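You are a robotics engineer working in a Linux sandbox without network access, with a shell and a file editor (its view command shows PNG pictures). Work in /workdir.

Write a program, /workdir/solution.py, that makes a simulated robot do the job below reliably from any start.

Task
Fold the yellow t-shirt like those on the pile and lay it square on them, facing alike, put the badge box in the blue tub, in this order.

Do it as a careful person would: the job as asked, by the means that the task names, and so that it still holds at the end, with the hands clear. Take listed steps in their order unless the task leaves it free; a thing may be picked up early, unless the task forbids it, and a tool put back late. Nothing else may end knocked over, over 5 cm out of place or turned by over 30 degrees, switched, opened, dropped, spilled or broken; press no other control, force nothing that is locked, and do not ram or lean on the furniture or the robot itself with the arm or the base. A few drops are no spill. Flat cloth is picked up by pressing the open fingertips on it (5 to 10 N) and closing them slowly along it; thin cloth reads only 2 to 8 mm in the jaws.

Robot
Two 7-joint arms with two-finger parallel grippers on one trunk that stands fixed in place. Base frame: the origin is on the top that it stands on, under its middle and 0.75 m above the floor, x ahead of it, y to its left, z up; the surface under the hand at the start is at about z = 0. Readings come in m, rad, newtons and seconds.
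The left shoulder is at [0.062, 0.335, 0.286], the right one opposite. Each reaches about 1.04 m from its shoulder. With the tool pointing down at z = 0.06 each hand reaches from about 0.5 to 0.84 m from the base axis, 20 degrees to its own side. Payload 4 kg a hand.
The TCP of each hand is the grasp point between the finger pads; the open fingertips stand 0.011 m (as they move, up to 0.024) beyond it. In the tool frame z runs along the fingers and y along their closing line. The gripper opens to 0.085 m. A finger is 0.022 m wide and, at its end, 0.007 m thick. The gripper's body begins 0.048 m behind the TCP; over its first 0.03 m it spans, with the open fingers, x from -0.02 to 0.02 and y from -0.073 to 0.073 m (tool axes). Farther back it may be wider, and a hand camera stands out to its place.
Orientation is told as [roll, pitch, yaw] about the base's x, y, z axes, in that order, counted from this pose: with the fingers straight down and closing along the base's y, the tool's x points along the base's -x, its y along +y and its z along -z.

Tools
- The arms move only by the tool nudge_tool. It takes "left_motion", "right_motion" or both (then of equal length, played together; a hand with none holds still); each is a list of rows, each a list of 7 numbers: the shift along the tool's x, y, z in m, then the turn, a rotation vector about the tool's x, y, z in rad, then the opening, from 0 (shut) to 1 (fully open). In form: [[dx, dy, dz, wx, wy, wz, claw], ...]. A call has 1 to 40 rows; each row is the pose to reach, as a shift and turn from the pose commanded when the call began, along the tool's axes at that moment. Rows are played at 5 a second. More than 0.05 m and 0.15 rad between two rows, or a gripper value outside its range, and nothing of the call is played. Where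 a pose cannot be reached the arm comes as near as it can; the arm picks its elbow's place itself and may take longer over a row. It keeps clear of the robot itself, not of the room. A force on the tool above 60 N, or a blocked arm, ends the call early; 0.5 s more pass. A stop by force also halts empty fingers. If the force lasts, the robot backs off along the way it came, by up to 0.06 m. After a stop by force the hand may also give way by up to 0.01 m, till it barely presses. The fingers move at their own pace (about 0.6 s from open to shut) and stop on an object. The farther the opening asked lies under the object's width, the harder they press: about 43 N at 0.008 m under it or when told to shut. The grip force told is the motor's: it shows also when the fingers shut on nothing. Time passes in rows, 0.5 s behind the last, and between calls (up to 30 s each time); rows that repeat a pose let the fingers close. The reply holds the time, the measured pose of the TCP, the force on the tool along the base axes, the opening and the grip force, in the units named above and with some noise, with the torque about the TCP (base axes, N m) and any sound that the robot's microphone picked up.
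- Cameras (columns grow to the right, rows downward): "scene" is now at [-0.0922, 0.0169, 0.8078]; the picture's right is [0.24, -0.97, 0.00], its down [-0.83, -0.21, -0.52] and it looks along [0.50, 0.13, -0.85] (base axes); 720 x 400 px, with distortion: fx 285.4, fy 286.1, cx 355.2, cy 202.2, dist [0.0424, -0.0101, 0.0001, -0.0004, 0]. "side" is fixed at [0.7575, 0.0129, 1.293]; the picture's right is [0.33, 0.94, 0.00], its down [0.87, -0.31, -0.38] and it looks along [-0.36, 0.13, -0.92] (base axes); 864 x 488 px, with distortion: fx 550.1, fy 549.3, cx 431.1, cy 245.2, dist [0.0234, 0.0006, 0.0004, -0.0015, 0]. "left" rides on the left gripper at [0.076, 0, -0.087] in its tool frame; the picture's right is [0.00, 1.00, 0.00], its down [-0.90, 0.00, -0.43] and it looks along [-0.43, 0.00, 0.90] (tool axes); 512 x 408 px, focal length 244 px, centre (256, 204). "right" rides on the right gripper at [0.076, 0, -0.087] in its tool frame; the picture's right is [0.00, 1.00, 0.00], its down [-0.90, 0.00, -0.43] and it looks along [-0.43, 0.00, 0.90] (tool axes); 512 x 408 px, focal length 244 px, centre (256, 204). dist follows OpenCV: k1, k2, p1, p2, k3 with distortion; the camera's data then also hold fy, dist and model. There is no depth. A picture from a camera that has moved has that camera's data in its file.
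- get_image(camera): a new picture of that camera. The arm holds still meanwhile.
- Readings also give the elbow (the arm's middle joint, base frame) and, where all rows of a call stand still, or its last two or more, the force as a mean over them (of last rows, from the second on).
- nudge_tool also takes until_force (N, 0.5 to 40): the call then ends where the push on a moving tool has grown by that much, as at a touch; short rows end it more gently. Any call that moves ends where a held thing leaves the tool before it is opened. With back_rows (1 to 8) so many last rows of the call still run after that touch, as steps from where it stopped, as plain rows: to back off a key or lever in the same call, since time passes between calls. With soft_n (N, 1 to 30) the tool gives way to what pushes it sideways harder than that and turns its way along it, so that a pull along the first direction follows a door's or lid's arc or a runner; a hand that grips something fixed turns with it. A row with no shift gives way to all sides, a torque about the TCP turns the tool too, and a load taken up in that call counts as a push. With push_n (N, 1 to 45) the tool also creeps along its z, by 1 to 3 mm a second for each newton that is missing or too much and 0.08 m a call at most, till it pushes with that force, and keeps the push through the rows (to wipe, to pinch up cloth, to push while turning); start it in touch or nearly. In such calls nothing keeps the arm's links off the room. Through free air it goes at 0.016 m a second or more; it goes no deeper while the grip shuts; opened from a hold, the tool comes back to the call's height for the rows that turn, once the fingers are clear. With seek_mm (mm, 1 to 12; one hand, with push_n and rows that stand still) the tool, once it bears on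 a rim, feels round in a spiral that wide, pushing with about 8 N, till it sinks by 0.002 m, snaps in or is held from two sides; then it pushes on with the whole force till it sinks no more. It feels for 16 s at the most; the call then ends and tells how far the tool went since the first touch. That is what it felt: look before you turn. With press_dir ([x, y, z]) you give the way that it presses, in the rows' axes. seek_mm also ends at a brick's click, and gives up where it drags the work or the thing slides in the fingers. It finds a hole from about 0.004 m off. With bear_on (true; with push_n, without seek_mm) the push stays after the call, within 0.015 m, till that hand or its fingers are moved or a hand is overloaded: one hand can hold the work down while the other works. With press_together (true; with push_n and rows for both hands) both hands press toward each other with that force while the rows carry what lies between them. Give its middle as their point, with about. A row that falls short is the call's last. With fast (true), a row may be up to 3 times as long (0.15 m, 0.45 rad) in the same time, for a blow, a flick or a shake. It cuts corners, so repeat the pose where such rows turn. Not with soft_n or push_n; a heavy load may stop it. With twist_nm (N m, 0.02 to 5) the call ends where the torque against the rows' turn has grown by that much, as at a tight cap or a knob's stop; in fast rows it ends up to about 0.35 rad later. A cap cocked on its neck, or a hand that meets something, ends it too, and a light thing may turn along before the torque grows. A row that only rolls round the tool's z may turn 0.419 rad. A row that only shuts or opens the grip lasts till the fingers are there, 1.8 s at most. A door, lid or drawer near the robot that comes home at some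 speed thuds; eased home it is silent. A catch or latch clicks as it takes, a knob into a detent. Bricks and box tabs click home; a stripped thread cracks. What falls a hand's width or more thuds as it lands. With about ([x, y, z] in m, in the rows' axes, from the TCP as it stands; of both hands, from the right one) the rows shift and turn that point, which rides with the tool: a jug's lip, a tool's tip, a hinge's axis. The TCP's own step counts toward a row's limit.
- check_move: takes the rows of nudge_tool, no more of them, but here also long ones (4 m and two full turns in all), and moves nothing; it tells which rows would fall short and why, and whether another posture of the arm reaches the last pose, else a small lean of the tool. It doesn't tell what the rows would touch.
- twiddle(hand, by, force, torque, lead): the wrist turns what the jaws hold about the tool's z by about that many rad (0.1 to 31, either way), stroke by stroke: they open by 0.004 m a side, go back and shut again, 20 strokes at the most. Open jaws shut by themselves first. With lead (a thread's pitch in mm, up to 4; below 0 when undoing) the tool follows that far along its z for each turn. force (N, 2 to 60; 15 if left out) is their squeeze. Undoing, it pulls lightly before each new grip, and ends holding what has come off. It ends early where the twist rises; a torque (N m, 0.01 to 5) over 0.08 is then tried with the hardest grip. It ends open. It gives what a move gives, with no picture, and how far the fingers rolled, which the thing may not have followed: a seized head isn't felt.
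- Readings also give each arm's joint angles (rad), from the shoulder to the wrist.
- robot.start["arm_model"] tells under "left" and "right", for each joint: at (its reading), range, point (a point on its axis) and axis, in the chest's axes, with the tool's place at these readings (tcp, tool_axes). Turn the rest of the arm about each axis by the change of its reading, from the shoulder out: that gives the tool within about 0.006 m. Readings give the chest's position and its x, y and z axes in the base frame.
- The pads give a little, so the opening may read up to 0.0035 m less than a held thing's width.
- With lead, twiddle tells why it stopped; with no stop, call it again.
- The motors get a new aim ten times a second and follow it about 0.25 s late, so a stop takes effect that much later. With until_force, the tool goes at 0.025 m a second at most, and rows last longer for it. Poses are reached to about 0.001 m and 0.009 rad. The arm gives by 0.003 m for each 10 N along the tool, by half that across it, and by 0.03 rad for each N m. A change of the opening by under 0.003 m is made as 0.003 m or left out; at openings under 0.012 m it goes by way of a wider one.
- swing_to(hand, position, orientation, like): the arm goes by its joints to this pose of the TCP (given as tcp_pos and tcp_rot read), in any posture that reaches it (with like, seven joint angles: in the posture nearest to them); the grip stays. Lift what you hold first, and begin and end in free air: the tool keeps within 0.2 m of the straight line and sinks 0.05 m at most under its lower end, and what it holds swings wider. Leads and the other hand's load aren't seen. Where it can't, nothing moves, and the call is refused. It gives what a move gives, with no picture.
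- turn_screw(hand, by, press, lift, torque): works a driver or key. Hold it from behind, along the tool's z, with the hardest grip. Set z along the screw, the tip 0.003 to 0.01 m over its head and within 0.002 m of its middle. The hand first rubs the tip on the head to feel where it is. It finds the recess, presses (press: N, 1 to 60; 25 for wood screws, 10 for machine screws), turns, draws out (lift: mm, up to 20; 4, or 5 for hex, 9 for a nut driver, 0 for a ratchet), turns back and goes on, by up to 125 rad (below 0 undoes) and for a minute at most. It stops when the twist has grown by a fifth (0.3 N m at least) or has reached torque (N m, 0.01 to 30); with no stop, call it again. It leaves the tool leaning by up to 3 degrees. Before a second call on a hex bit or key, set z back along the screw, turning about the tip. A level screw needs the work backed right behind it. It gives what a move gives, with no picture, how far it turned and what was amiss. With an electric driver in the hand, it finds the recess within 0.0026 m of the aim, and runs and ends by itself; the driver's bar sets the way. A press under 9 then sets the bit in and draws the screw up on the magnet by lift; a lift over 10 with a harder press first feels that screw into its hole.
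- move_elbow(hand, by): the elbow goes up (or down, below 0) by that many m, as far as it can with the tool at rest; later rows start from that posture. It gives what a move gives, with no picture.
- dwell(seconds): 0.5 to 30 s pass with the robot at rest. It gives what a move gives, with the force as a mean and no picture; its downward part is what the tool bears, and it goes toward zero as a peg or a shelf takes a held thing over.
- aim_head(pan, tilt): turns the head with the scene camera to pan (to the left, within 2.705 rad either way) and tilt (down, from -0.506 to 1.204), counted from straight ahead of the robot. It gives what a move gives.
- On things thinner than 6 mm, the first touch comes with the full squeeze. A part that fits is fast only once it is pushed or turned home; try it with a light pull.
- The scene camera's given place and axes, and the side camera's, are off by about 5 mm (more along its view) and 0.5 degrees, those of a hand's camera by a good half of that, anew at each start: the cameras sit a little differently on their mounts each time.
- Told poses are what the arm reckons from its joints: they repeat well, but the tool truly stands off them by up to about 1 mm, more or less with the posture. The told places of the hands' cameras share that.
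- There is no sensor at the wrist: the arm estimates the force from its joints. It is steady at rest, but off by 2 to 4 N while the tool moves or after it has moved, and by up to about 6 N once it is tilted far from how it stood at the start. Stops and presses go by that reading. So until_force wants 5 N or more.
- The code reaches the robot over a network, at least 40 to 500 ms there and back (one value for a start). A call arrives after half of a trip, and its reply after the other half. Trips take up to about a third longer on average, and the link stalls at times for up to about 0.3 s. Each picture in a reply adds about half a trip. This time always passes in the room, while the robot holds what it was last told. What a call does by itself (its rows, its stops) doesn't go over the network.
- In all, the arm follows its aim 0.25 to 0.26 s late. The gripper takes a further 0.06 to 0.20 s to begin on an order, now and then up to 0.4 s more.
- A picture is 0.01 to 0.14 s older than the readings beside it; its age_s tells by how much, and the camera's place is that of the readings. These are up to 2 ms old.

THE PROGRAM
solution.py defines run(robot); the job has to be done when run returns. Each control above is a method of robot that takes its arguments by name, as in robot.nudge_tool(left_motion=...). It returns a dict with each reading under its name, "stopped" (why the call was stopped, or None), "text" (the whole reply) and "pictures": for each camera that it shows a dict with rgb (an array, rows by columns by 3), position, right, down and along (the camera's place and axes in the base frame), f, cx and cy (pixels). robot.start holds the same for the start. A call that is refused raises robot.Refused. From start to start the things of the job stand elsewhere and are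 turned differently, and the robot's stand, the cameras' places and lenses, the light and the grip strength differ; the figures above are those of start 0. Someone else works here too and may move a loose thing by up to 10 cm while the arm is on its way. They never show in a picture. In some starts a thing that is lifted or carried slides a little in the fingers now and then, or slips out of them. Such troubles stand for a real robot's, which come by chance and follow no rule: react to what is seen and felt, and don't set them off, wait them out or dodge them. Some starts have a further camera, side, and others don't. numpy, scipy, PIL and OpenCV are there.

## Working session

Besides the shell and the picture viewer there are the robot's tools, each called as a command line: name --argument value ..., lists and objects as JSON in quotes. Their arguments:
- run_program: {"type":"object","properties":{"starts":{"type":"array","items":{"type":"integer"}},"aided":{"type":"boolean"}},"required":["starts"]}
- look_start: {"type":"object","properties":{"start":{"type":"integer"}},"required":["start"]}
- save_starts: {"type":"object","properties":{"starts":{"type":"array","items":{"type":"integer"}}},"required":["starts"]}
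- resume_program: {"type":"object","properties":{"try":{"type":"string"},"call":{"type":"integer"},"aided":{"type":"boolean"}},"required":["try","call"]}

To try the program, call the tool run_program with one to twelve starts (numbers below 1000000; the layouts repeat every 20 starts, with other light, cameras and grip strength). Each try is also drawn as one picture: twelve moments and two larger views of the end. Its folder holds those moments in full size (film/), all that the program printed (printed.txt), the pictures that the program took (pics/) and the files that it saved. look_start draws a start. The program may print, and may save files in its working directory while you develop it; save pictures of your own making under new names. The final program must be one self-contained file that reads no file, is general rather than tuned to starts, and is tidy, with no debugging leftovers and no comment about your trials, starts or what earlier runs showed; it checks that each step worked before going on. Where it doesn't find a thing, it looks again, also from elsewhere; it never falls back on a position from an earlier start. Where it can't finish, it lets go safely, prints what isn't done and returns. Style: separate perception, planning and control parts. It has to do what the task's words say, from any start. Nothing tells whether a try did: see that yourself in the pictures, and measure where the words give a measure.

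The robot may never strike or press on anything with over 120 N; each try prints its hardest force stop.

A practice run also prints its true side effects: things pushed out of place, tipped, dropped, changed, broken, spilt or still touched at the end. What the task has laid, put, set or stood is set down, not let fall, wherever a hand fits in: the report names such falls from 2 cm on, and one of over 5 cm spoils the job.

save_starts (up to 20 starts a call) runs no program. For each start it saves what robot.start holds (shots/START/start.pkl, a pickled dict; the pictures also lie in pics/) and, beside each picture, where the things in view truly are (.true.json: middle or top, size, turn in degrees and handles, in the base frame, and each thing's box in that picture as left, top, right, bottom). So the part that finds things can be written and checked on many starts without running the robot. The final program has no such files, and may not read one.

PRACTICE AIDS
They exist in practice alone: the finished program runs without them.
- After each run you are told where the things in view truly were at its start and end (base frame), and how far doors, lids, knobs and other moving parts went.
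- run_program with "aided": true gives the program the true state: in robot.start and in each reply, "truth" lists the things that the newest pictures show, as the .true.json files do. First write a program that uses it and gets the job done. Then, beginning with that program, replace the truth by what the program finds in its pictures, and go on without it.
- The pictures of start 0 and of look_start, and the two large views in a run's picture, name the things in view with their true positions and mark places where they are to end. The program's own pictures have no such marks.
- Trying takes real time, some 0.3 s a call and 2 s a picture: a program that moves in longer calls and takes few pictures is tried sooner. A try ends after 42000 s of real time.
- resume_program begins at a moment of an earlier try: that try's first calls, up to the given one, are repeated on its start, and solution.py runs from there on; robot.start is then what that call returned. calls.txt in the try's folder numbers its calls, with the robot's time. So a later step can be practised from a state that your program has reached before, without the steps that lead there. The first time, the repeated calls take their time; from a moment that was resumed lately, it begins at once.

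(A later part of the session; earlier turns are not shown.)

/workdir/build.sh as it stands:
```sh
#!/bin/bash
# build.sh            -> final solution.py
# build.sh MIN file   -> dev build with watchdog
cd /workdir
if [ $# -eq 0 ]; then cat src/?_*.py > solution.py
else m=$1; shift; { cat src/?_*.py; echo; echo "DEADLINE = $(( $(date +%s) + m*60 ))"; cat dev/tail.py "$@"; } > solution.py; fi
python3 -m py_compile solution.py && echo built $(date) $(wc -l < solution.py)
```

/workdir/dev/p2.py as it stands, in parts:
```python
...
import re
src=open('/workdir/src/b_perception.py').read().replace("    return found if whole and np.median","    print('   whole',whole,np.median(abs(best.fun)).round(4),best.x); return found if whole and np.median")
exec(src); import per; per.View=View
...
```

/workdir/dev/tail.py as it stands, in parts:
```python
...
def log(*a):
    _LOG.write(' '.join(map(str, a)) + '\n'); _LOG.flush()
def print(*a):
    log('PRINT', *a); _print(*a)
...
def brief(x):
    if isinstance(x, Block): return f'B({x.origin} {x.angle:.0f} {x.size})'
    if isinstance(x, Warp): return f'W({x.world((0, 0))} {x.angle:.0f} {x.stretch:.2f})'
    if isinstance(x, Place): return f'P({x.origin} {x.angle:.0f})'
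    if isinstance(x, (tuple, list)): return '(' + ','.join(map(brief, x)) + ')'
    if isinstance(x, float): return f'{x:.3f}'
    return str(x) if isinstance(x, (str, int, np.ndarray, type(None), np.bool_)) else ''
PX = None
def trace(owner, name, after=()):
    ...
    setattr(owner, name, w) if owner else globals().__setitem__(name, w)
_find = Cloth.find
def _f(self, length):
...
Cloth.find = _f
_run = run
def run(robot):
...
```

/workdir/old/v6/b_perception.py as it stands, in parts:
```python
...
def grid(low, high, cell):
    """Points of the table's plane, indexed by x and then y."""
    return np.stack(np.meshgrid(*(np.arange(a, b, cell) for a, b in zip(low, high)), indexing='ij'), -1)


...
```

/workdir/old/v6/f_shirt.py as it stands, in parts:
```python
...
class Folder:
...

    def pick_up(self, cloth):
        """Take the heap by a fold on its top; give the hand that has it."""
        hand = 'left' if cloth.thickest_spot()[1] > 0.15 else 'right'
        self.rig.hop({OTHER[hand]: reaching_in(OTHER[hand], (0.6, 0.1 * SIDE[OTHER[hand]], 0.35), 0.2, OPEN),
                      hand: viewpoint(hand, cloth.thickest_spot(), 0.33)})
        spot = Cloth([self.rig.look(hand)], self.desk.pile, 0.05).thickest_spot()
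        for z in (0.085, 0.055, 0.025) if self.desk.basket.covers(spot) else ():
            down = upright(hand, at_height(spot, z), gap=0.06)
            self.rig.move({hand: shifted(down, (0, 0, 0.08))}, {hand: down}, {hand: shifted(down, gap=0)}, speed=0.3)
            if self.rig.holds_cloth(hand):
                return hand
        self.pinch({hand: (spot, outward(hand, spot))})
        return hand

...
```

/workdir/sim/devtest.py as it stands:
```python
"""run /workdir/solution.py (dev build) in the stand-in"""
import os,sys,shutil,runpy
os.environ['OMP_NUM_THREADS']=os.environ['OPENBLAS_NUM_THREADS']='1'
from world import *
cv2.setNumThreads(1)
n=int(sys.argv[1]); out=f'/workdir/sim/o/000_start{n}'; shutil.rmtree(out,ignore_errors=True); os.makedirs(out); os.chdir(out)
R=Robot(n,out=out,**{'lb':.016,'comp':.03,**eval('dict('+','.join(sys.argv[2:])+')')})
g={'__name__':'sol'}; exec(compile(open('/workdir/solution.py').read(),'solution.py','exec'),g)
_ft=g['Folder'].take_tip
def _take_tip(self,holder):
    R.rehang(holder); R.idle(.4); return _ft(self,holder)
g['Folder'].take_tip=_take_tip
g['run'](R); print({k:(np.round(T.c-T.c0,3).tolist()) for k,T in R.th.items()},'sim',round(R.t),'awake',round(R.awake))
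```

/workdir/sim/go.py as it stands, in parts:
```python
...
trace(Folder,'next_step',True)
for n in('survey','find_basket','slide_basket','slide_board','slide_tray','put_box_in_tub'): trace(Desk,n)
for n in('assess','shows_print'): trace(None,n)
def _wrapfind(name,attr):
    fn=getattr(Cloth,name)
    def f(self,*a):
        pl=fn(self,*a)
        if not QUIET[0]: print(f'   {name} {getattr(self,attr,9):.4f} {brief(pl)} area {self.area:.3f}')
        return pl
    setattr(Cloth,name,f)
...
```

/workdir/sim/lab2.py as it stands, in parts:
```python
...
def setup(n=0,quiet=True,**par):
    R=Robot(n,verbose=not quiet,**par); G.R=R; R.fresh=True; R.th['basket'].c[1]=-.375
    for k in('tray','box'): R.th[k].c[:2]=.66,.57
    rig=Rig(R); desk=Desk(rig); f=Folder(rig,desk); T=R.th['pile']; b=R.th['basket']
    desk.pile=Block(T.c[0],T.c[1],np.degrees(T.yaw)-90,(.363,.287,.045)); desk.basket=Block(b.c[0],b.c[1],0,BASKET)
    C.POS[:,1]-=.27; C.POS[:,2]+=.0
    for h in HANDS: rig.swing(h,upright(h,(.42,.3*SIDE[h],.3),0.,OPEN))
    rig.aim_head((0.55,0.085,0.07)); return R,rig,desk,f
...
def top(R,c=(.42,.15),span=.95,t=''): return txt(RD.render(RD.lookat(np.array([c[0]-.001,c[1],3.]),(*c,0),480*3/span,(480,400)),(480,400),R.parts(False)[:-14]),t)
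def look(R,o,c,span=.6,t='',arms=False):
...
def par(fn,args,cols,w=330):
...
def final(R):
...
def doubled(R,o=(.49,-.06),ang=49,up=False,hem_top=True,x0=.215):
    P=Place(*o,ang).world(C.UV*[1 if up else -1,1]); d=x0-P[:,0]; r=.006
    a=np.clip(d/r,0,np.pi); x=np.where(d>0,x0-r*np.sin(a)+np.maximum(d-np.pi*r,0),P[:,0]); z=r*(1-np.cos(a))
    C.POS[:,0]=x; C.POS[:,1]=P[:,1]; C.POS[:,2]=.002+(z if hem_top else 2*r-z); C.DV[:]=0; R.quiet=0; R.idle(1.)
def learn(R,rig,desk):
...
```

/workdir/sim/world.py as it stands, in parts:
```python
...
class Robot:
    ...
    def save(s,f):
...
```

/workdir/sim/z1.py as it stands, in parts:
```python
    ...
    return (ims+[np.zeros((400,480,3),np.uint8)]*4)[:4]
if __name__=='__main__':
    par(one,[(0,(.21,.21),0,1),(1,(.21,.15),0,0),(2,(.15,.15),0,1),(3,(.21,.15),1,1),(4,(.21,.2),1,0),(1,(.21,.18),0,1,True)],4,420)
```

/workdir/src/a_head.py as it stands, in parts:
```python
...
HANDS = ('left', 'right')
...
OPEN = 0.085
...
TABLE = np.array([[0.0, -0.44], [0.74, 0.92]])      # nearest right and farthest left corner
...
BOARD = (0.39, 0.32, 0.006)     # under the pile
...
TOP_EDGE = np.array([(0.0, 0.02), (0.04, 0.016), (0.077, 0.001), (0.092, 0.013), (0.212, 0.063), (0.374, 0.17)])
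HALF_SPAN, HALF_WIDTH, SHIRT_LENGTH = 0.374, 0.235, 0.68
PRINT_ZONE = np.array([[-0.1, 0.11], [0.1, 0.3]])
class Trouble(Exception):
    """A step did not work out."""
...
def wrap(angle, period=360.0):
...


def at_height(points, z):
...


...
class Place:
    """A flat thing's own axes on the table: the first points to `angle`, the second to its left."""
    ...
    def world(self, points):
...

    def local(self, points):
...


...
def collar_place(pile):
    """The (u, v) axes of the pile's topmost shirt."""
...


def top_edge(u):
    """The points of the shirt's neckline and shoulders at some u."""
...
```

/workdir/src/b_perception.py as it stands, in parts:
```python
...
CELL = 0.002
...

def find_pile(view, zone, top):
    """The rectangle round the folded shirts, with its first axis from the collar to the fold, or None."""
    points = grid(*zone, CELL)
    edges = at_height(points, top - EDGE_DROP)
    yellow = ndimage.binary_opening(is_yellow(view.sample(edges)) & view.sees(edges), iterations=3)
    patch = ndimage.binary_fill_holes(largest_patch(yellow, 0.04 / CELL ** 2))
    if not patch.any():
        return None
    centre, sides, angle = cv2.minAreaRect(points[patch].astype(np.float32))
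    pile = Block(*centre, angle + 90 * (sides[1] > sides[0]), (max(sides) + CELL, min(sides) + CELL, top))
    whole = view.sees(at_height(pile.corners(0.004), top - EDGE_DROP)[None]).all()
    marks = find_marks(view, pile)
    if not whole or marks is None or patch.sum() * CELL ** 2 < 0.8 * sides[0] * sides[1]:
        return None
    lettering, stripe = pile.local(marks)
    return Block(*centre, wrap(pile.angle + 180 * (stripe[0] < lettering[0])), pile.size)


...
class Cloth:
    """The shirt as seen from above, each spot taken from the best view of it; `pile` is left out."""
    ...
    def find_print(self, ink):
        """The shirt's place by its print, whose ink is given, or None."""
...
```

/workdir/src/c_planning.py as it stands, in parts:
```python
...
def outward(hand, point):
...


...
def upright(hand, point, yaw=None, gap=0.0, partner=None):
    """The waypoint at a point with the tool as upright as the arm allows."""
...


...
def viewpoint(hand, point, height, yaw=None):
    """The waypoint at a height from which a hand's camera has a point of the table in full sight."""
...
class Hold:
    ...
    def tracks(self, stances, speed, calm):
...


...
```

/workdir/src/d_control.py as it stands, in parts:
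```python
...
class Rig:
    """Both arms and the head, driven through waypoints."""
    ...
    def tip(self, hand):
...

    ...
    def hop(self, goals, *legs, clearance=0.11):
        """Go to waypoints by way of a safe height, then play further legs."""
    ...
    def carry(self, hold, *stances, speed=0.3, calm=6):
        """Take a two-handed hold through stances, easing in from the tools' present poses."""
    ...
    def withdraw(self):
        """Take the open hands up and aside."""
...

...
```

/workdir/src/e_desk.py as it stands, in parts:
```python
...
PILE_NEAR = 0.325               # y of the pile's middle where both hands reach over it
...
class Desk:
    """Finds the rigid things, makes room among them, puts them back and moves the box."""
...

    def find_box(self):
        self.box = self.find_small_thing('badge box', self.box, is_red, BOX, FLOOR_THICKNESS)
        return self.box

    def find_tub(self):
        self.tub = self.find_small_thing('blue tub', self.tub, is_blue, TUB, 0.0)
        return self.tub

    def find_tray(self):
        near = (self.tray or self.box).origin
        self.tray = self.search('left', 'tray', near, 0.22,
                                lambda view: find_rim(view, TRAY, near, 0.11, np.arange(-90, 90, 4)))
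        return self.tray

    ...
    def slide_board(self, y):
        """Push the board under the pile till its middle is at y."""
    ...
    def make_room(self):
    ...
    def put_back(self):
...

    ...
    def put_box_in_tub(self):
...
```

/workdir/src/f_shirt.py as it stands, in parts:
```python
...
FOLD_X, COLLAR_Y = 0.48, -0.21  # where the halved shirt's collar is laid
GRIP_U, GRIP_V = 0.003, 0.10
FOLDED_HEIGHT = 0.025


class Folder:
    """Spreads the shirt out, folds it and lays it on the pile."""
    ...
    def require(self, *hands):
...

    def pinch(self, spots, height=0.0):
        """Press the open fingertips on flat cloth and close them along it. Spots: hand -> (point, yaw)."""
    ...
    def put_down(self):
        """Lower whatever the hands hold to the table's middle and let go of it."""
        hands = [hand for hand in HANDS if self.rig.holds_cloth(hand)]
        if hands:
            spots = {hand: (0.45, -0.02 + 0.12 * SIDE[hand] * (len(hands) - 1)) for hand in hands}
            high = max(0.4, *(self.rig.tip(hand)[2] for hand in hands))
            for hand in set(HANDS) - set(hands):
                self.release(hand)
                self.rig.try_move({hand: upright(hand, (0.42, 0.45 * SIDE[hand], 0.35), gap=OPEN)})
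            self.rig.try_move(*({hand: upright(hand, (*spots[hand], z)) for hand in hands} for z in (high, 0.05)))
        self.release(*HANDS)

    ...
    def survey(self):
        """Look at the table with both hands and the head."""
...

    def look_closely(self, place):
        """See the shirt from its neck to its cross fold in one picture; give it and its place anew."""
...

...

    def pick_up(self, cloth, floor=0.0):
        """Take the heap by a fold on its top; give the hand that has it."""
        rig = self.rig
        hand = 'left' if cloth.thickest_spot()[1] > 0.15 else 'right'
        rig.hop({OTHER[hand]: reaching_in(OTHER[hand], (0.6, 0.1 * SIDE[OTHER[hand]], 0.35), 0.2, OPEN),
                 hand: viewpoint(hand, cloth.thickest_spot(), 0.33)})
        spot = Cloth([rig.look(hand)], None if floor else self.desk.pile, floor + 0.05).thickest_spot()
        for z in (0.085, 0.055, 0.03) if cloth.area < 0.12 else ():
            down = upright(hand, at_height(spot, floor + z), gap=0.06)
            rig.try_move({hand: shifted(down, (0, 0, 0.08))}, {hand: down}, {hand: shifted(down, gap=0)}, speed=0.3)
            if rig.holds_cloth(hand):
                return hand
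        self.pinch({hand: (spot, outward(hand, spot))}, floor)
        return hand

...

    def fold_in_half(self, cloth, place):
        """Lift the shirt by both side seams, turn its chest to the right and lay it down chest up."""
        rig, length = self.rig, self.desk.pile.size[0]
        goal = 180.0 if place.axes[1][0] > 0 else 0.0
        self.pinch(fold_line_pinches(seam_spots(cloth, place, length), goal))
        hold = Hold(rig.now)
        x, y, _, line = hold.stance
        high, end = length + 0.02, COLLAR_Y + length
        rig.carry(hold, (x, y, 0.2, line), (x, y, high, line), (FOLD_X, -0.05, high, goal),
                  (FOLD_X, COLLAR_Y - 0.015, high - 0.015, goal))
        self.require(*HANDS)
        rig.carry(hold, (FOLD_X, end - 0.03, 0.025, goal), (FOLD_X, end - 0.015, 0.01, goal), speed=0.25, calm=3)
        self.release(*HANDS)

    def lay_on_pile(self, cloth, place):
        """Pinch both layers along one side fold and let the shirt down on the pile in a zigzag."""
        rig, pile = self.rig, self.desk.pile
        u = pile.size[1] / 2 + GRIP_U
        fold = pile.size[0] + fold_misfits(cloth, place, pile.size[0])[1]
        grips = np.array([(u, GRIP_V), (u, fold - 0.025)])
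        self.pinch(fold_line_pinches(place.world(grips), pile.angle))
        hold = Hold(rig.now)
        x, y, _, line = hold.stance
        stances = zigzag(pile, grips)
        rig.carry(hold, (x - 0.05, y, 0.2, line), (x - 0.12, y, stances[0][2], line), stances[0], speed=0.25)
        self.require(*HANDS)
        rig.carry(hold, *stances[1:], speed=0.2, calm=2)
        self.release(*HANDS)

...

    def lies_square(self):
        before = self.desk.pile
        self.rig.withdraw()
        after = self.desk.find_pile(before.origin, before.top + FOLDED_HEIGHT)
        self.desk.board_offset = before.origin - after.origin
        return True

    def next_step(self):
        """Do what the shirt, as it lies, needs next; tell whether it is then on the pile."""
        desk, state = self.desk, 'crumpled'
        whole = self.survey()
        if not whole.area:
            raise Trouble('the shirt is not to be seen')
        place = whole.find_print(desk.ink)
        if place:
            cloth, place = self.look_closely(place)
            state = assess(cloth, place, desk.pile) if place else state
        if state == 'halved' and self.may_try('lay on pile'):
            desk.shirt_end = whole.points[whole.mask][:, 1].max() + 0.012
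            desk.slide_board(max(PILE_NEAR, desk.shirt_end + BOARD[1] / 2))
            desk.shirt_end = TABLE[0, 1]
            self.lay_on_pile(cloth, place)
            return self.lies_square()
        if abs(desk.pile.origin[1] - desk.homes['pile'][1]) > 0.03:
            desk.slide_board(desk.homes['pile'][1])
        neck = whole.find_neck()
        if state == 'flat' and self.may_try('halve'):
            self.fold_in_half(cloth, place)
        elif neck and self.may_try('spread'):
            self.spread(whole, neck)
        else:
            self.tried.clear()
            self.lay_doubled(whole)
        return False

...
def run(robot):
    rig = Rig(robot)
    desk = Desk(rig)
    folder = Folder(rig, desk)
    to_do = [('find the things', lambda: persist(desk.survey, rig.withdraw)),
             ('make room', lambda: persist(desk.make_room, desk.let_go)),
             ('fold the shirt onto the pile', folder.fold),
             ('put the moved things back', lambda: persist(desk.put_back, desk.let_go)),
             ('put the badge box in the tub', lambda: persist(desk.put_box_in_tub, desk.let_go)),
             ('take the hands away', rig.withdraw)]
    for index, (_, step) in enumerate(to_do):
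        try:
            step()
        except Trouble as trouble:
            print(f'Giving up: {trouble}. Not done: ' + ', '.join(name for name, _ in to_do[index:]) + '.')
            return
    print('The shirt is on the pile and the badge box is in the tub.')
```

```bash
cd /workdir/sim; sed -i 's/C.UV\*\[1 if up else -1,1\]); d=x0/C.UV*[-1 if up else 1,1]); d=x0/' lab2.py; cat > z2.py <<'E'
from lab2 import *
def one(n,hem_top,o=(.49,-.06),ang=47,up=False,lb=.017):
    R,rig,desk,f=setup(n,lb=lb,comp=.03); learn(R,rig,desk); doubled(R,o=o,ang=ang,hem_top=hem_top,up=up)
    ims=[top(R,t=f'{n} start')]
    Folder.lay_doubled=lambda *a:1/0
    try:
        for k in range(4):
            done=f.next_step(); ims.append(top(R,t=f'{n} {hem_top} {f.tried[-1]} '+(final(R) if done else '')))
            if done: break
    except Exception as e: print(n,repr(e))
    print([w for w in R.warnings][:12], R.t, R.awake)
    return (ims+[np.zeros((400,480,3),np.uint8)]*4)[:4]
if __name__=='__main__':
    par(one,[(0,1),(1,0),(2,1,(.51,-.08),45),(3,0,(.47,-.06),50)],4,420)
E
time timeout 550 python z2.py
```

```text
0 ZeroDivisionError('division by zero')
[] 44.02000000000148 18.75999999999969
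2 ZeroDivisionError('division by zero')
[] 44.02000000000148 17.899999999999707
1 ZeroDivisionError('division by zero')
[] 66.28000000000415 28.97999999999947
3 ZeroDivisionError('division by zero')
[] 43.24000000000136 17.419999999999717
real	0m37.307s
user	1m1.333s
sys	0m0.384s
```

View /workdir/sim/v.png

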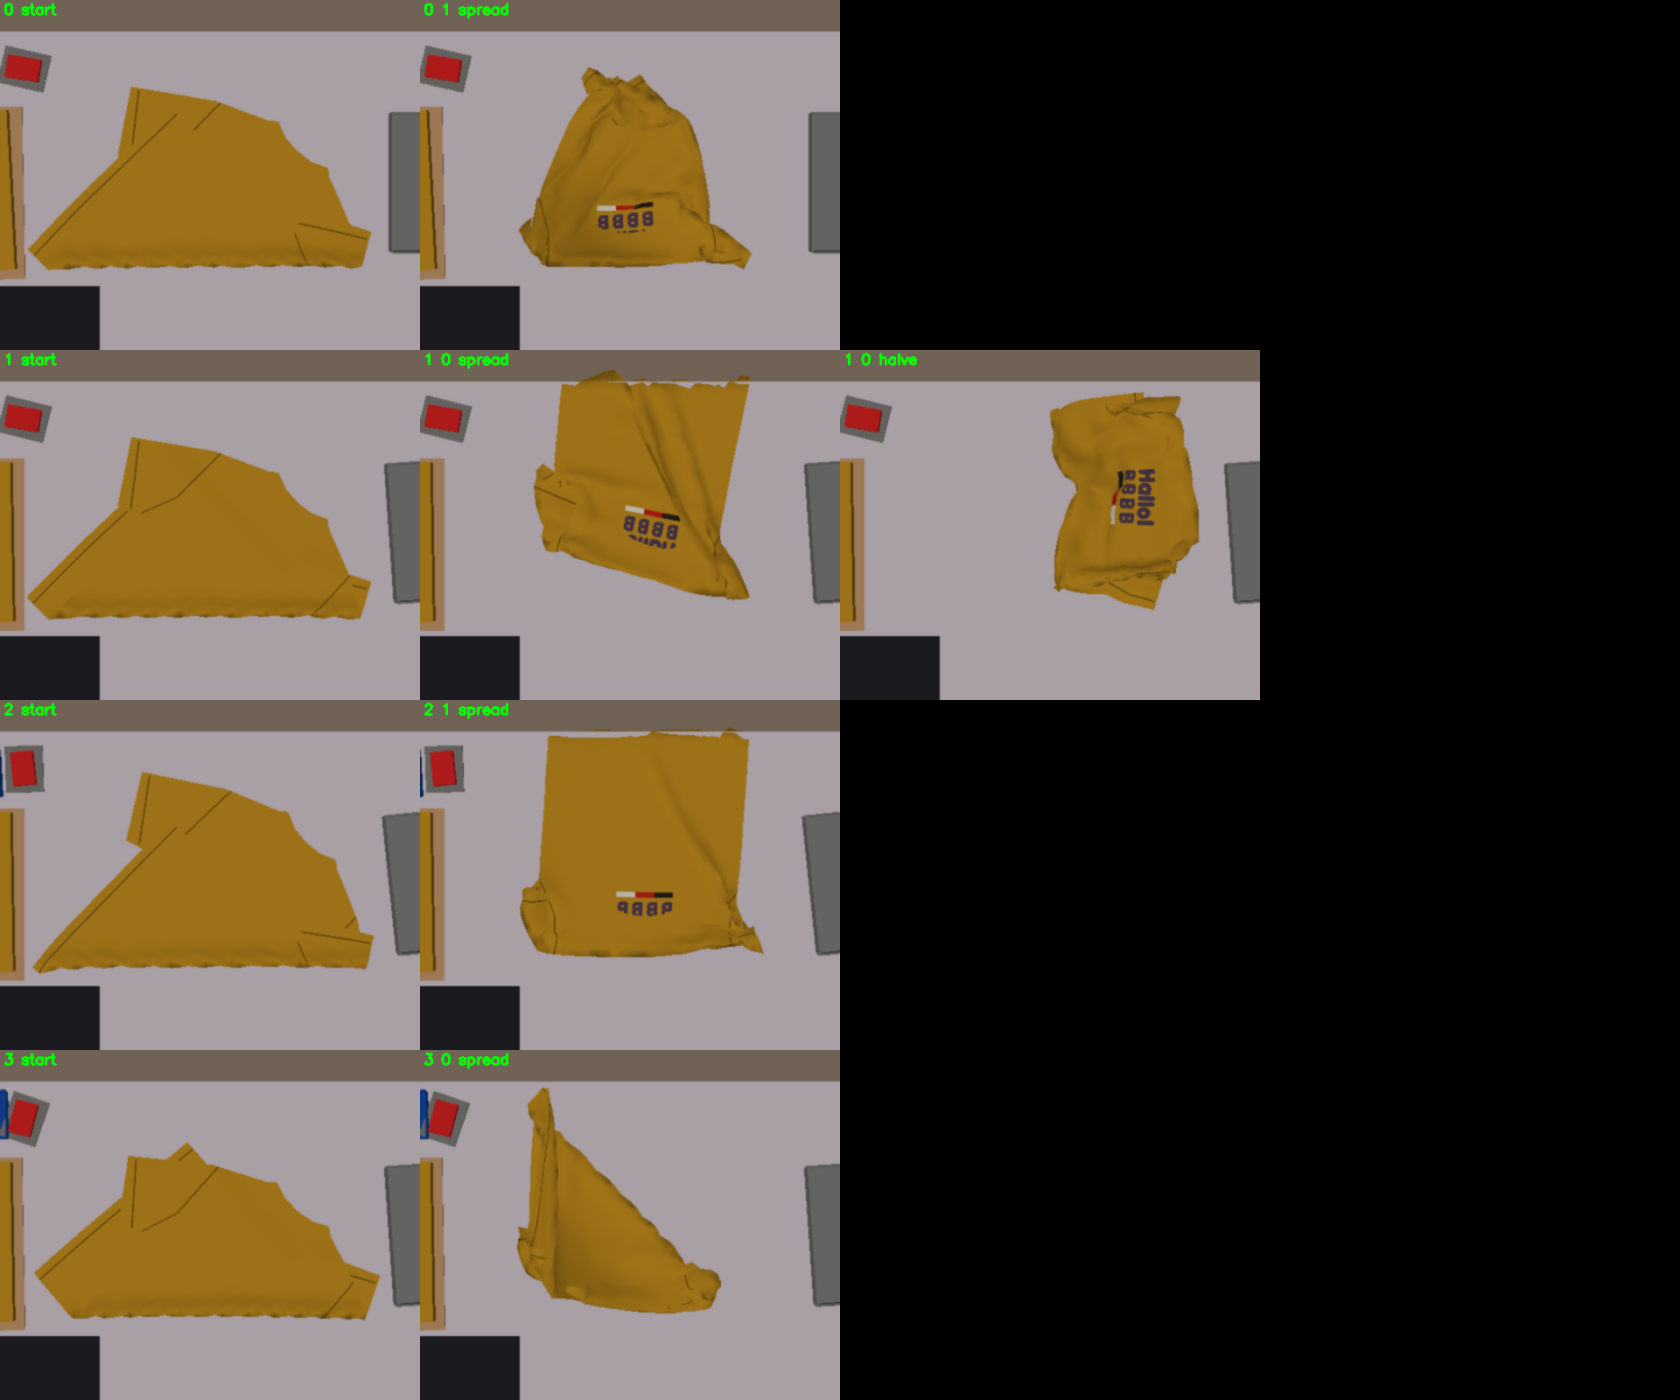

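```bash
cd /workdir; mkdir -p old/v7; cp src/* old/v7/; python - <<'E'
import re
p='src/b_perception.py'; s=open(p).read()
s=s.rstrip('\n')+'''


def lies_square(cloth, place, pile):
    """Whether the shirt on the pile has its print over the pile's print, and nothing sticks out."""
    target, middle = collar_place(pile), PRINT_ZONE.mean(0)
    offset = abs(target.local(place.world(middle)) - middle).max()
    overhang = (abs(pile.local(cloth.points[cloth.mask])) - pile.size[:2] / 2).max()
    return offset < 0.02 and abs(wrap(place.angle - target.angle)) < 7 and overhang < 0.025


'''
open(p,'w').write(s)
p='src/f_shirt.py'; s=open(p).read()
s=s.replace('''GRIP_U, GRIP_V = 0.003, 0.10
FOLDED_HEIGHT = 0.025
''','''SIDE_FOLD_SLACK = 0.003         # what a side fold's rounding takes up
UPPER_GRIP_V = 0.10             # v of the pinch under the shoulder
FOLDED_HEIGHT = 0.025           # of the fresh shirt above the pile
''').replace('pile.size[1] / 2 + GRIP_U','pile.size[1] / 2 + SIDE_FOLD_SLACK').replace('(u, GRIP_V)','(u, UPPER_GRIP_V)')
s=s.replace('''        high, end = length + 0.02, COLLAR_Y + length
        rig.carry(hold, (x, y, 0.2, line), (x, y, high, line), (FOLD_X, -0.05, high, goal),
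                  (FOLD_X, COLLAR_Y - 0.015, high - 0.015, goal))
        self.require(*HANDS)
        rig.carry(hold, (FOLD_X, end - 0.03, 0.025, goal), (FOLD_X, end - 0.015, 0.01, goal), speed=0.25, calm=3)
''','''        high, end = length + 0.05, COLLAR_Y + length
        rig.carry(hold, (x, y, 0.2, line), (x, y, high, line), (FOLD_X, -0.05, high, goal),
                  (FOLD_X, COLLAR_Y - 0.025, high, goal))
        self.require(*HANDS)
        rig.carry(hold, (FOLD_X, COLLAR_Y + 0.01, length - 0.015, goal), (FOLD_X, end - 0.03, 0.025, goal),
                  (FOLD_X, end - 0.015, 0.01, goal), speed=0.25, calm=3)
''')
a=s.index('    def lies_square(self):'); b=s.index('    def next_step(self):')
s=s[:a]+'''    def check_on_pile(self):
        """Tell whether the shirt lies square on the pile; if not, take it back to the table."""
        rig, desk, pile = self.rig, self.desk, self.desk.pile
        rig.hop({'right': upright('right', (0.42, -0.2, 0.35), gap=OPEN), 'left': viewpoint('left', pile.origin, 0.42, 90.0)})
        cloth = Cloth([rig.look('left')], None, pile.top + FOLDED_HEIGHT)
        place = cloth.find_print(desk.ink)
        if place and lies_square(cloth, place, pile):
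            desk.board_offset = pile.origin - desk.find_pile(pile.origin, pile.top + FOLDED_HEIGHT).origin
            return True
        self.pinch({'left': (pile.origin, outward('left', pile.origin))}, pile.top + FOLDED_HEIGHT)
        raise Trouble('the shirt does not lie square')

'''+s[b:]
s=s.replace('return self.lies_square()','return self.check_on_pile()')
s=s.replace('def pick_up(self, cloth, floor=0.0):','def pick_up(self, cloth):').replace('Cloth([rig.look(hand)], None if floor else self.desk.pile, floor + 0.05)','Cloth([rig.look(hand)], self.desk.pile, 0.05)').replace('at_height(spot, floor + z)','at_height(spot, z)').replace('self.pinch({hand: (spot, outward(hand, spot))}, floor)','self.pinch({hand: (spot, outward(hand, spot))})')
s=s.replace("high = max(0.4, *(self.rig.tip(hand)[2] for hand in hands))","high = max(0.4, *(self.rig.tip(hand)[2] for hand in hands))")
open(p,'w').write(s)

p='dev/tail.py'; s=open(p).read()
s=s.replace("    if isinstance(x, Warp): return f'W({x.world((0, 0))} {x.angle:.0f} {x.stretch:.2f})'\n",'')
a=s.index('_find = Cloth.find'); b=s.index('_run = run')
s=s[:a]+'''def _wrapfind(name, attr):
    fn = getattr(Cloth, name)
    def f(self, *a):
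        pl = fn(self, *a); m = getattr(self, attr, 9)
        im = np.dstack([self.mask * 200, self.ink * 255, ~self.seen * 100]).astype(np.uint8)
        if pl: cv2.polylines(im, [np.rint(((pl.world(np.vstack([top_edge(np.linspace(-.374, .374, 60)), [(.235, .25), (.235, .365), (-.235, .365), (-.235, .25)]])) - TABLE[0]) / CELL)[:, ::-1]).astype(np.int32)], True, (0, 255, 255))
        im = im[::-1, ::-1].copy(); cv2.putText(im, f'{LANE}:{PX.n} {name[5:]} {m:.4f}', (4, 350), 0, .8, (0, 255, 0), 2); cv2.imwrite(f'm{PX.n:03d}_{name[5:]}.png', im)
        log(f'  {name} {m:.4f} {brief(pl)} area {self.area:.3f}')
        return pl
    setattr(Cloth, name, f)
_wrapfind('find_neck', 'neck_misfit'); _wrapfind('find_print', 'print_misfit')
def save_state(folder):
    log(f'STATE {PX.n} ' + repr(_pickle.dumps(({k: (v if not isinstance(v, Block) else ('B', *v.origin, v.angle, tuple(v.size), v.foot)) for k, v in folder.desk.__dict__.items() if k not in ('rig', 'ink')}, folder.rig.now, folder.tried)).hex()))
    np.save('ink.npy', folder.desk.ink)
'''+s[b:]
open(p,'w').write(s)
E
cat > dev/d1.py <<'E'
# cloth-free dry run
for _n in ('pinch', 'spread', 'fold_in_half', 'lay_on_pile', 'release', 'survey'): trace(Folder, _n)
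for _n in ('survey', 'find_basket', 'find_pile', 'find_box', 'find_tray', 'find_tub', 'slide_basket', 'slide_board', 'slide_tray', 'put_box_in_tub'): trace(Desk, _n)
Folder.require = lambda *a: None
def fake(place, length):
    c = Cloth.__new__(Cloth); c.points = grid(*TABLE, CELL); L = place.local(c.points); u, v = abs(L[..., 0]), L[..., 1]
    c.mask = (v > np.interp(u, *TOP_EDGE.T)) & (v < length) & ((u < HALF_WIDTH) | ((u < HALF_SPAN) & (v < .25)))
    c.outside_by = CELL * (ndimage.distance_transform_edt(~c.mask) - ndimage.distance_transform_edt(c.mask)); return c
_play = Rig.play
def _p(self, tracks, **o):
    if 'push_n' in o and LANE % 4 in (1, 2):
        for h, t in tracks.items(): t[:, 2] -= np.arange(1, len(t) + 1) * (.0003 if LANE % 4 == 1 else .001)
    return _play(self, tracks, **o)
Rig.play = _p
def attempt(f, *a):
    try: f(*a)
    except Trouble as e: log('DRY TROUBLE', e)
def dev_run(robot):
    global shows_print
    rig = Rig(robot); desk = Desk(rig); f = Folder(rig, desk); away = LANE % 2
    desk.survey(); desk.make_room(); f.survey()
    shows_print = lambda *a: away
    pl = Place(*((.50, -.07), (.46, -.05), (.48, -.09), (.51, -.06))[LANE % 4], (46, 51, 45, 49)[LANE % 4]); attempt(f.spread, fake(pl, .68), pl); f.survey()
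    pl = Place(.79, .12 + .01 * LANE, 90 + LANE) if away else Place(.17 + .01 * LANE, .12, -90 + 3 * LANE)
    f.look_closely(pl); attempt(f.fold_in_half, fake(pl, .68), pl); f.survey()
    pl = Place(FOLD_X + .005 * LANE, COLLAR_Y + .005 * LANE, 2 * LANE - 3); f.look_closely(pl)
    desk.shirt_end = pl.origin[1] + .39; desk.slide_board(max(PILE_NEAR, desk.shirt_end + BOARD[1] / 2)); desk.shirt_end = TABLE[0, 1]
    attempt(f.lay_on_pile, fake(pl, .365), pl)
    pile = desk.pile
    rig.hop({'right': upright('right', (0.42, -0.2, 0.35), gap=OPEN), 'left': viewpoint('left', pile.origin, 0.42, 90.0)})
    cloth = Cloth([rig.look('left')], None, pile.top); place = cloth.find_print(desk.ink); log('square', lies_square(cloth, place, pile))
    desk.put_back(); desk.put_box_in_tub(); rig.withdraw()
E
./build.sh 50 dev/d1.py; cd sim; (timeout 280 python devtest.py 0 > a.txt 2>&1 & timeout 280 python devtest.py 1 > b.txt 2>&1; wait); tail -5 a.txt b.txt; grep -v '^ ' o/000_start0/log.txt | tail -60 | cut -c1-150; grep -n 'TROUBLE\|Traceback\|Error' o/000_start1/log.txt
```

```text
built Fri Jan 1 02:16:02 UTC 2027 1468
< [22] t=33.6 find_basket B([ 0.408 -0.123] 0 [0.31 0.24 0.06])
> [25] find_basket
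< [27] t=46.7 find_basket B([ 0.405 -0.366] 0 [0.31 0.24 0.06])
< [27] t=46.7 slide_basket None
> [27] survey
< [31] t=49.5 survey 
> [31] spread
> [31] pinch
< [33] t=54.8 pinch None
> [36] release
< [37] t=66.2 release None
< [37] t=66.2 spread None
> [37] survey
< [41] t=69.4 survey 
> [43] fold_in_half
> [43] pinch
< [45] t=77.5 pinch None
> [47] release
< [48] t=88.6 release None
< [48] t=88.6 fold_in_half None
> [48] survey
< [52] t=90.6 survey 
> [54] slide_board
> [54] find_pile
< [56] t=96.2 find_pile B([0.377 0.731] 3 [0.372 0.292 0.045])
> [59] find_pile
< [61] t=109.9 find_pile B([0.384 0.344] 3 [0.372 0.293 0.045])
< [61] t=109.9 slide_board None
> [61] lay_on_pile
> [61] pinch
< [63] t=114.5 pinch None
> [65] release
< [66] t=129.0 release None
< [66] t=129.0 lay_on_pile None
square True
> [69] slide_board
> [69] find_pile
< [71] t=135.2 find_pile B([0.384 0.344] 3 [0.371 0.293 0.045])
> [74] find_pile
< [76] t=152.1 find_pile B([0.378 0.726] 3 [0.372 0.293 0.045])
< [76] t=152.1 slide_board None
> [76] slide_basket
> [76] find_basket
< [78] t=153.3 find_basket B([ 0.405 -0.363] 0 [0.31 0.24 0.06])
> [81] find_basket
< [83] t=166.4 find_basket B([ 0.405 -0.132] 0 [0.31 0.24 0.06])
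< [83] t=166.4 slide_basket None
> [83] put_box_in_tub
> [83] find_tub
< [85] t=168.6 find_tub B([0.654 0.705] 87 [0.15  0.11  0.035])
> [85] find_box
< [87] t=170.0 find_box B([0.666 0.549] 81 [0.075 0.05  0.03 ])
> [87] find_box
< [89] t=171.1 find_box B([0.666 0.549] 81 [0.075 0.05  0.03 ])
> [96] find_tub
< [98] t=189.6 find_tub B([0.654 0.706] 88 [0.15  0.11  0.035])
> [98] find_box
< [100] t=190.8 find_box B([0.651 0.706] 88 [0.075 0.05  0.03 ])
< [100] t=190.8 put_box_in_tub None
END 192.9 Fri Jan  1 02:16:46 2027tail: option used in invalid context -- 5
```

```bash
cd /workdir; ./build.sh 70 dev/d1.py
```

```text
built Fri Jan 1 02:16:59 UTC 2027 1468
```

run_program --starts '[0,1,2]' --aided true

```text
start 0: the program ran to its end; ended at 254 s after 109 calls; force stops 0; side effects: none; picture: runs/007_start0/film.png
truly, at the start (base frame, m): yellow t-shirt middle [0.398, -0.129, 0.05], its own corners (two of the hem, then the upper outer ends) [[0.357, -0.226, 0.006], [0.374, -0.195, 0.006], [0.438, -0.226, 0.035], [0.425, -0.224, 0.008]], the middle of its top edge [0.42, -0.07, 0.083], 13% lying open; badge box middle [0.669, 0.55, 0.019], turned 81.0 degrees; fair tub top [0.657, 0.706, 0.004], turned 88.0 degrees; shirt basket middle [0.404, -0.125, 0.03], turned 90.0 degrees; folded yellow t-shirt middle [0.376, 0.734, 0.035], turned 93.0 degrees; helper tray middle [0.669, 0.55, 0.005], turned 77.0 degrees; folded yellow t-shirt middle [0.372, 0.728, 0.015], turned 90.0 degrees; yellow plug middle [0.147, 0.425, 0.012], turned -91.0 degrees; shirt board middle [0.378, 0.732, 0.003], turned 91.0 degrees
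truly, at the end (base frame, m): yellow t-shirt middle [0.391, -0.119, 0.041], its own corners (two of the hem, then the upper outer ends) [[0.346, -0.229, 0.006], [0.367, -0.195, 0.006], [0.435, -0.219, 0.041], [0.416, -0.223, 0.019]], the middle of its top edge [0.415, -0.044, 0.046], 13% lying open; badge box middle [0.657, 0.708, 0.019], turned 88.0 degrees; fair tub top [0.657, 0.706, 0.004], turned 88.0 degrees; helper tray middle [0.669, 0.55, 0.005], turned 77.0 degrees; blue tub middle [0.657, 0.706, 0.018], turned 88.0 degrees; shirt basket middle [0.399, -0.125, 0.03], turned 89.0 degrees; folded yellow t-shirt middle [0.378, 0.724, 0.035], turned 92.0 degrees

start 1: the program ran to its end; ended at 171 s after 76 calls; force stops 0; side effects: shirt board was pushed out of place; shirt basket was pushed out of place; picture: runs/007_start1/film.png
truly, at the start (base frame, m): yellow t-shirt middle [0.404, -0.097, 0.05], its own corners (two of the hem, then the upper outer ends) [[0.369, -0.196, 0.006], [0.384, -0.164, 0.006], [0.45, -0.191, 0.035], [0.436, -0.19, 0.008]], the middle of its top edge [0.423, -0.036, 0.083], 12% lying open; badge box middle [0.652, 0.503, 0.019], turned 80.0 degrees; fair tub top [0.647, 0.7, 0.004], turned 90.0 degrees; shirt basket middle [0.41, -0.093, 0.03], turned 94.0 degrees; folded yellow t-shirt middle [0.376, 0.732, 0.035], turned 91.0 degrees; folded yellow t-shirt middle [0.37, 0.728, 0.015], turned 89.0 degrees; shirt board middle [0.377, 0.73, 0.003], turned 90.0 degrees; helper tray middle [0.652, 0.503, 0.005], turned 76.0 degrees; blue tub middle [0.647, 0.7, 0.018], turned 90.0 degrees
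truly, at the end (base frame, m): yellow t-shirt middle [0.403, -0.366, 0.048], its own corners (two of the hem, then the upper outer ends) [[0.358, -0.47, 0.006], [0.378, -0.436, 0.006], [0.446, -0.465, 0.037], [0.427, -0.467, 0.009]], the middle of its top edge [0.426, -0.298, 0.071], 13% lying open; badge box middle [0.652, 0.503, 0.019], turned 80.0 degrees; fair tub top [0.647, 0.7, 0.004], turned 90.0 degrees; folded yellow t-shirt middle [0.378, 0.365, 0.035], turned 92.0 degrees; folded yellow t-shirt middle [0.372, 0.357, 0.015], turned 89.0 degrees; shirt board middle [0.379, 0.35, 0.003], turned 90.0 degrees; yellow plug middle [0.147, 0.425, 0.012], turned -91.0 degrees; yellow lead middle [0.147, 0.635, 0.007]; blue plug middle [0.113, 0.455, 0.011], turned -178.0 degrees; helper tray middle [0.652, 0.503, 0.005], turned 76.0 degrees; blue lead middle [0.113, 0.665, 0.007]; grey plug middle [0.079, 0.435, 0.011], turned -178.0 degrees; grey lead middle [0.079, 0.645, 0.007]; blue tub middle [0.647, 0.7, 0.018], turned 90.0 degrees; green plug middle [0.045, 0.47, 0.011], turned -21.0 degrees; lead tray middle [0.062, 0.655, 0.005], turned 90.0 degrees

start 2: the program ran to its end; ended at 228 s after 99 calls; force stops 0; side effects: none; picture: runs/007_start2/film.png
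truly, at the start (base frame, m): yellow t-shirt middle [0.404, -0.115, 0.05], its own corners (two of the hem, then the upper outer ends) [[0.373, -0.215, 0.006], [0.387, -0.183, 0.006], [0.453, -0.207, 0.035], [0.44, -0.207, 0.008]], the middle of its top edge [0.421, -0.054, 0.083], 12% lying open; badge box middle [0.677, 0.514, 0.019], turned -174.0 degrees; fair tub top [0.647, 0.695, 0.004], turned 93.0 degrees; shirt basket middle [0.41, -0.111, 0.03], turned 96.0 degrees; helper tray middle [0.677, 0.514, 0.005], turned -178.0 degrees; folded yellow t-shirt middle [0.376, 0.732, 0.035], turned 91.0 degrees; folded yellow t-shirt middle [0.37, 0.728, 0.015], turned 89.0 degrees; yellow plug middle [0.147, 0.425, 0.012], turned -91.0 degrees; shirt board middle [0.377, 0.73, 0.003], turned 90.0 degrees
truly, at the end (base frame, m): yellow t-shirt middle [0.396, -0.1, 0.042], its own corners (two of the hem, then the upper outer ends) [[0.353, -0.208, 0.006], [0.373, -0.174, 0.006], [0.442, -0.199, 0.041], [0.422, -0.205, 0.015]], the middle of its top edge [0.417, -0.025, 0.047], 13% lying open; badge box middle [0.647, 0.694, 0.019], turned -87.0 degrees; fair tub top [0.647, 0.695, 0.004], turned 93.0 degrees; shirt basket middle [0.405, -0.105, 0.03], turned 89.0 degrees
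```

resume_program --try "006_start0" --call 2000

```text
refused: call: 1 to 76 in that try
```

```bash
cd /workdir; grep -v '^        ' runs/007_start0/log.txt | cut -c1-170 | sed -n 1,400p | grep -v 'get_image\|^> '
```

```text
LANE 0 Fri Jan  1 02:18:36 2027
   [1] swing_to   t=7.5 dt=7.5 real=23 02:18 
   [2] swing_to   t=15.9 dt=8.4 real=27 02:19 
   [3] aim_head   t=17.3 dt=1.4 real=5 02:19 
   [4] nudge_tool 2 {'fast': True} t=18.5 dt=1.2 real=4 02:19 
   [6] nudge_tool 3 {'fast': True} t=20.4 dt=1.9 real=5 02:19 
< [7] t=20.4 find_tub B([0.656 0.706] 88 [0.15  0.11  0.035])
   [8] nudge_tool 3 {'fast': True} t=22.4 dt=2.0 real=6 02:19 
   [10] nudge_tool 3 {'fast': True} t=25.1 dt=2.7 real=7 02:20 
< [11] t=25.1 find_box B([0.667 0.549] 83 [0.075 0.05  0.03 ])
   [12] nudge_tool 1  t=27.3 dt=2.2 real=7 02:20 
< [13] t=27.3 find_tray B([0.667 0.549] 78 [0.105 0.085 0.009])
   [14] nudge_tool 6 {'fast': True} t=30.9 dt=3.6 real=10 02:20 
< [15] t=30.9 find_pile B([0.379 0.73 ] 3 [0.366 0.29  0.04 ])
   [16] nudge_tool 7 {'fast': True} t=34.4 dt=3.5 real=13 02:20 
   [17] nudge_tool 14 {'until_force': 6} t=37.1 dt=2.7 real=16 02:20 STOP stopped in row 10 (left hand): the force on the tool changed by as much as was asked; the comman
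   [18] nudge_tool 7 {'fast': True} t=39.6 dt=2.5 real=15 02:21 
< [19] t=39.6 find_pile B([0.38  0.731] 3 [0.364 0.288 0.043])
< [20] t=39.6 survey None
   [21] nudge_tool 2 {'fast': True} t=41.7 dt=2.1 real=5 02:21 
< [22] t=41.7 find_basket B([ 0.405 -0.126] 0 [0.31 0.24 0.06])
   [23] nudge_tool 8 {'fast': True} t=45.2 dt=3.5 real=11 02:21 
   [24] nudge_tool 16 {'until_force': 8} t=49.2 dt=4.0 real=15 02:21 
   [25] nudge_tool 19 {'fast': True} t=53.8 dt=4.6 real=160 02:24 
   [26] nudge_tool 6 {'fast': True} t=56.1 dt=2.3 real=28 02:24 
< [27] t=56.1 find_basket B([ 0.405 -0.366] 2 [0.31 0.24 0.06])
< [27] t=56.1 slide_basket None
   [28] nudge_tool 9 {'fast': True} t=60.1 dt=4.0 real=12 02:25 
< [31] t=60.1 survey 
   [32] nudge_tool 12 {'fast': True} t=65.4 dt=5.3 real=12 02:25 
   [33] nudge_tool 4 {'push_n': 8.0} t=67.8 dt=2.4 real=9 02:25 
< [33] t=67.8 pinch None
   [34] nudge_tool 23 {'fast': True} t=73.3 dt=5.5 real=29 02:26 
   [36] nudge_tool 16 {'fast': True} t=79.0 dt=5.7 real=28 02:26 
   [37] nudge_tool 5  t=82.0 dt=3.0 real=12 02:26 
< [37] t=82.0 release None
< [37] t=82.0 spread None
   [38] nudge_tool 12 {'fast': True} t=86.0 dt=4.0 real=19 02:27 
< [41] t=86.0 survey 
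   [42] nudge_tool 6 {'fast': True} t=89.9 dt=3.9 real=12 02:27 
  find_print 0.8426 None area 0.016
   [44] nudge_tool 15 {'fast': True} t=95.3 dt=5.4 real=21 02:27 
   [45] nudge_tool 4 {'push_n': 8.0} t=98.2 dt=2.9 real=17 02:28 
< [45] t=98.2 pinch None
   [46] nudge_tool 25 {'fast': True} t=104.2 dt=6.0 real=35 02:28 
< [46] t=104.2 fold_in_half TROUBLE the hands did not get to their place with the shirt
DRY TROUBLE the hands did not get to their place with the shirt
   [47] nudge_tool 7 {'fast': True} t=107.5 dt=3.3 real=11 02:29 
   [48] swing_to   t=113.4 dt=5.9 real=16 02:29 
   [49] nudge_tool 8 {'fast': True} t=116.4 dt=3.0 real=9 02:29 
< [52] t=116.4 survey 
   [53] nudge_tool 12 {'fast': True} t=121.8 dt=5.4 real=11 02:29 
  find_print 0.8042 None area 0.034
   [55] nudge_tool 4 {'fast': True} t=125.1 dt=3.3 real=8 02:29 
< [56] t=125.1 find_pile B([0.379 0.731] 3 [0.364 0.288 0.043])
   [57] nudge_tool 6 {'fast': True} t=128.3 dt=3.2 real=8 02:30 
   [58] nudge_tool 16 {'until_force': 8} t=132.3 dt=4.0 real=11 02:30 
   [59] nudge_tool 26 {'fast': True} t=139.1 dt=6.8 real=41 02:30 
   [60] nudge_tool 4 {'fast': True} t=140.8 dt=1.7 real=5 02:31 
< [61] t=140.8 find_pile B([0.377 0.355] 2 [0.365 0.29  0.043])
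   [62] nudge_tool 6 {'fast': True} t=143.2 dt=2.4 real=8 02:31 
   [63] nudge_tool 16 {'until_force': 8} t=147.2 dt=4.0 real=11 02:31 
   [64] nudge_tool 7 {'fast': True} t=149.4 dt=2.2 real=7 02:31 
   [65] nudge_tool 4 {'fast': True} t=151.2 dt=1.8 real=6 02:31 
< [66] t=151.2 find_pile B([0.378 0.355] 2 [0.364 0.29  0.043])
< [66] t=151.2 slide_board None
   [67] nudge_tool 10 {'fast': True} t=154.6 dt=3.4 real=9 02:31 
   [68] nudge_tool 4 {'push_n': 8.0} t=156.8 dt=2.2 real=8 02:31 
< [68] t=156.8 pinch None
   [69] nudge_tool 32 {'fast': True} t=165.1 dt=8.3 real=42 02:32 
   [70] nudge_tool 24 {'fast': True} t=175.4 dt=10.3 real=43 02:33 
   [71] nudge_tool 5  t=178.4 dt=3.0 real=10 02:33 
< [71] t=178.4 release None
< [71] t=178.4 lay_on_pile None
   [72] nudge_tool 7 {'fast': True} t=181.0 dt=2.6 real=7 02:33 
  find_print 0.0017 P([0.195 0.349] -88) area 0.093
square True
   [74] nudge_tool 6 {'fast': True} t=184.9 dt=3.9 real=10 02:33 
   [75] nudge_tool 6 {'fast': True} t=187.2 dt=2.3 real=7 02:33 
< [76] t=187.2 find_pile B([0.377 0.354] 2 [0.365 0.29  0.043])
   [77] nudge_tool 14 {'fast': True} t=192.1 dt=4.9 real=11 02:34 
   [78] nudge_tool 16 {'until_force': 8} t=196.2 dt=4.1 real=10 02:34 
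   [79] nudge_tool 25 {'fast': True} t=202.1 dt=5.9 real=31 02:34 
   [80] nudge_tool 12 {'fast': True} t=205.6 dt=3.5 real=9 02:35 
< [81] t=205.6 find_pile B([0.382 0.722] 2 [0.364 0.286 0.043])
< [81] t=205.6 slide_board None
   [82] nudge_tool 1 {'fast': True} t=207.1 dt=1.5 real=3 02:35 
< [83] t=207.1 find_basket B([ 0.405 -0.366] 2 [0.31 0.24 0.06])
   [84] nudge_tool 8 {'fast': True} t=211.5 dt=4.4 real=36 02:35 
   [85] nudge_tool 16 {'until_force': 8} t=215.5 dt=4.0 real=98 02:37 
   [86] nudge_tool 19 {'fast': True} t=220.1 dt=4.6 real=147 02:39 
   [87] nudge_tool 6 {'fast': True} t=222.2 dt=2.1 real=18 02:40 
< [88] t=222.2 find_basket B([ 0.402 -0.126] 0 [0.31 0.24 0.06])
< [88] t=222.2 slide_basket None
   [89] nudge_tool 6 {'fast': True} t=225.6 dt=3.4 real=8 02:40 
< [90] t=225.6 find_tub B([0.656 0.706] 89 [0.15  0.11  0.035])
   [91] nudge_tool 2 {'fast': True} t=227.5 dt=1.9 real=4 02:40 
< [92] t=227.5 find_box B([0.668 0.549] 83 [0.075 0.05  0.03 ])
   [93] nudge_tool 1  t=229.8 dt=2.3 real=5 02:40 
< [94] t=229.8 find_box B([0.667 0.549] 83 [0.075 0.05  0.03 ])
   [95] nudge_tool 7 {'fast': True} t=232.6 dt=2.8 real=7 02:40 
   [97] nudge_tool 8 {'until_force': 8} t=235.6 dt=3.0 real=7 02:40 
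   [98] nudge_tool 6  t=237.6 dt=2.0 real=7 02:40 
   [99] nudge_tool 9  t=240.2 dt=2.6 real=11 02:41 
   [100] nudge_tool 13 {'until_force': 6} t=243.6 dt=3.4 real=14 02:41 STOP stopped in row 13 (left hand): the force on the tool changed by as much as was asked; the comm
   [101] nudge_tool 6  t=245.9 dt=2.3 real=7 02:41 
   [102] nudge_tool 6 {'fast': True} t=248.1 dt=2.2 real=7 02:41 
   [104] nudge_tool 2 {'fast': True} t=250.2 dt=2.1 real=5 02:41 
   [106] nudge_tool 2 {'fast': True} t=251.9 dt=1.7 real=4 02:41 
   [108] nudge_tool 3 {'fast': True} t=253.8 dt=1.9 real=4 02:41 
< [109] t=253.8 find_tub TROUBLE the blue tub is not to be seen
< [109] t=253.8 put_box_in_tub TROUBLE the blue tub is not to be seen
Traceback (most recent call last):
  File "solution.py", line 1433, in run
    try: dev_run(PX)
  File "solution.py", line 1468, in dev_run
    desk.put_back(); desk.put_box_in_tub(); rig.withdraw()
  File "solution.py", line 1408, in w
    try: r = fn(*a, **k)
  File "solution.py", line 1047, in put_box_in_tub
    tub = self.find_tub()
  File "solution.py", line 1408, in w
    try: r = fn(*a, **k)
  File "solution.py", line 903, in find_tub
    self.tub = self.find_small_thing('blue tub', self.tub, is_blue, TUB, 0.0)
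  File "solution.py", line 896, in find_small_thing
    return self.search('left', name, last.origin, 0.2, finder)
  File "solution.py", line 877, in search
    raise Trouble(f'the {name} is not to be seen')
<run_path>.Trouble: the blue tub is not to be seen

END 253.8 Fri Jan  1 02:41:53 2027
```

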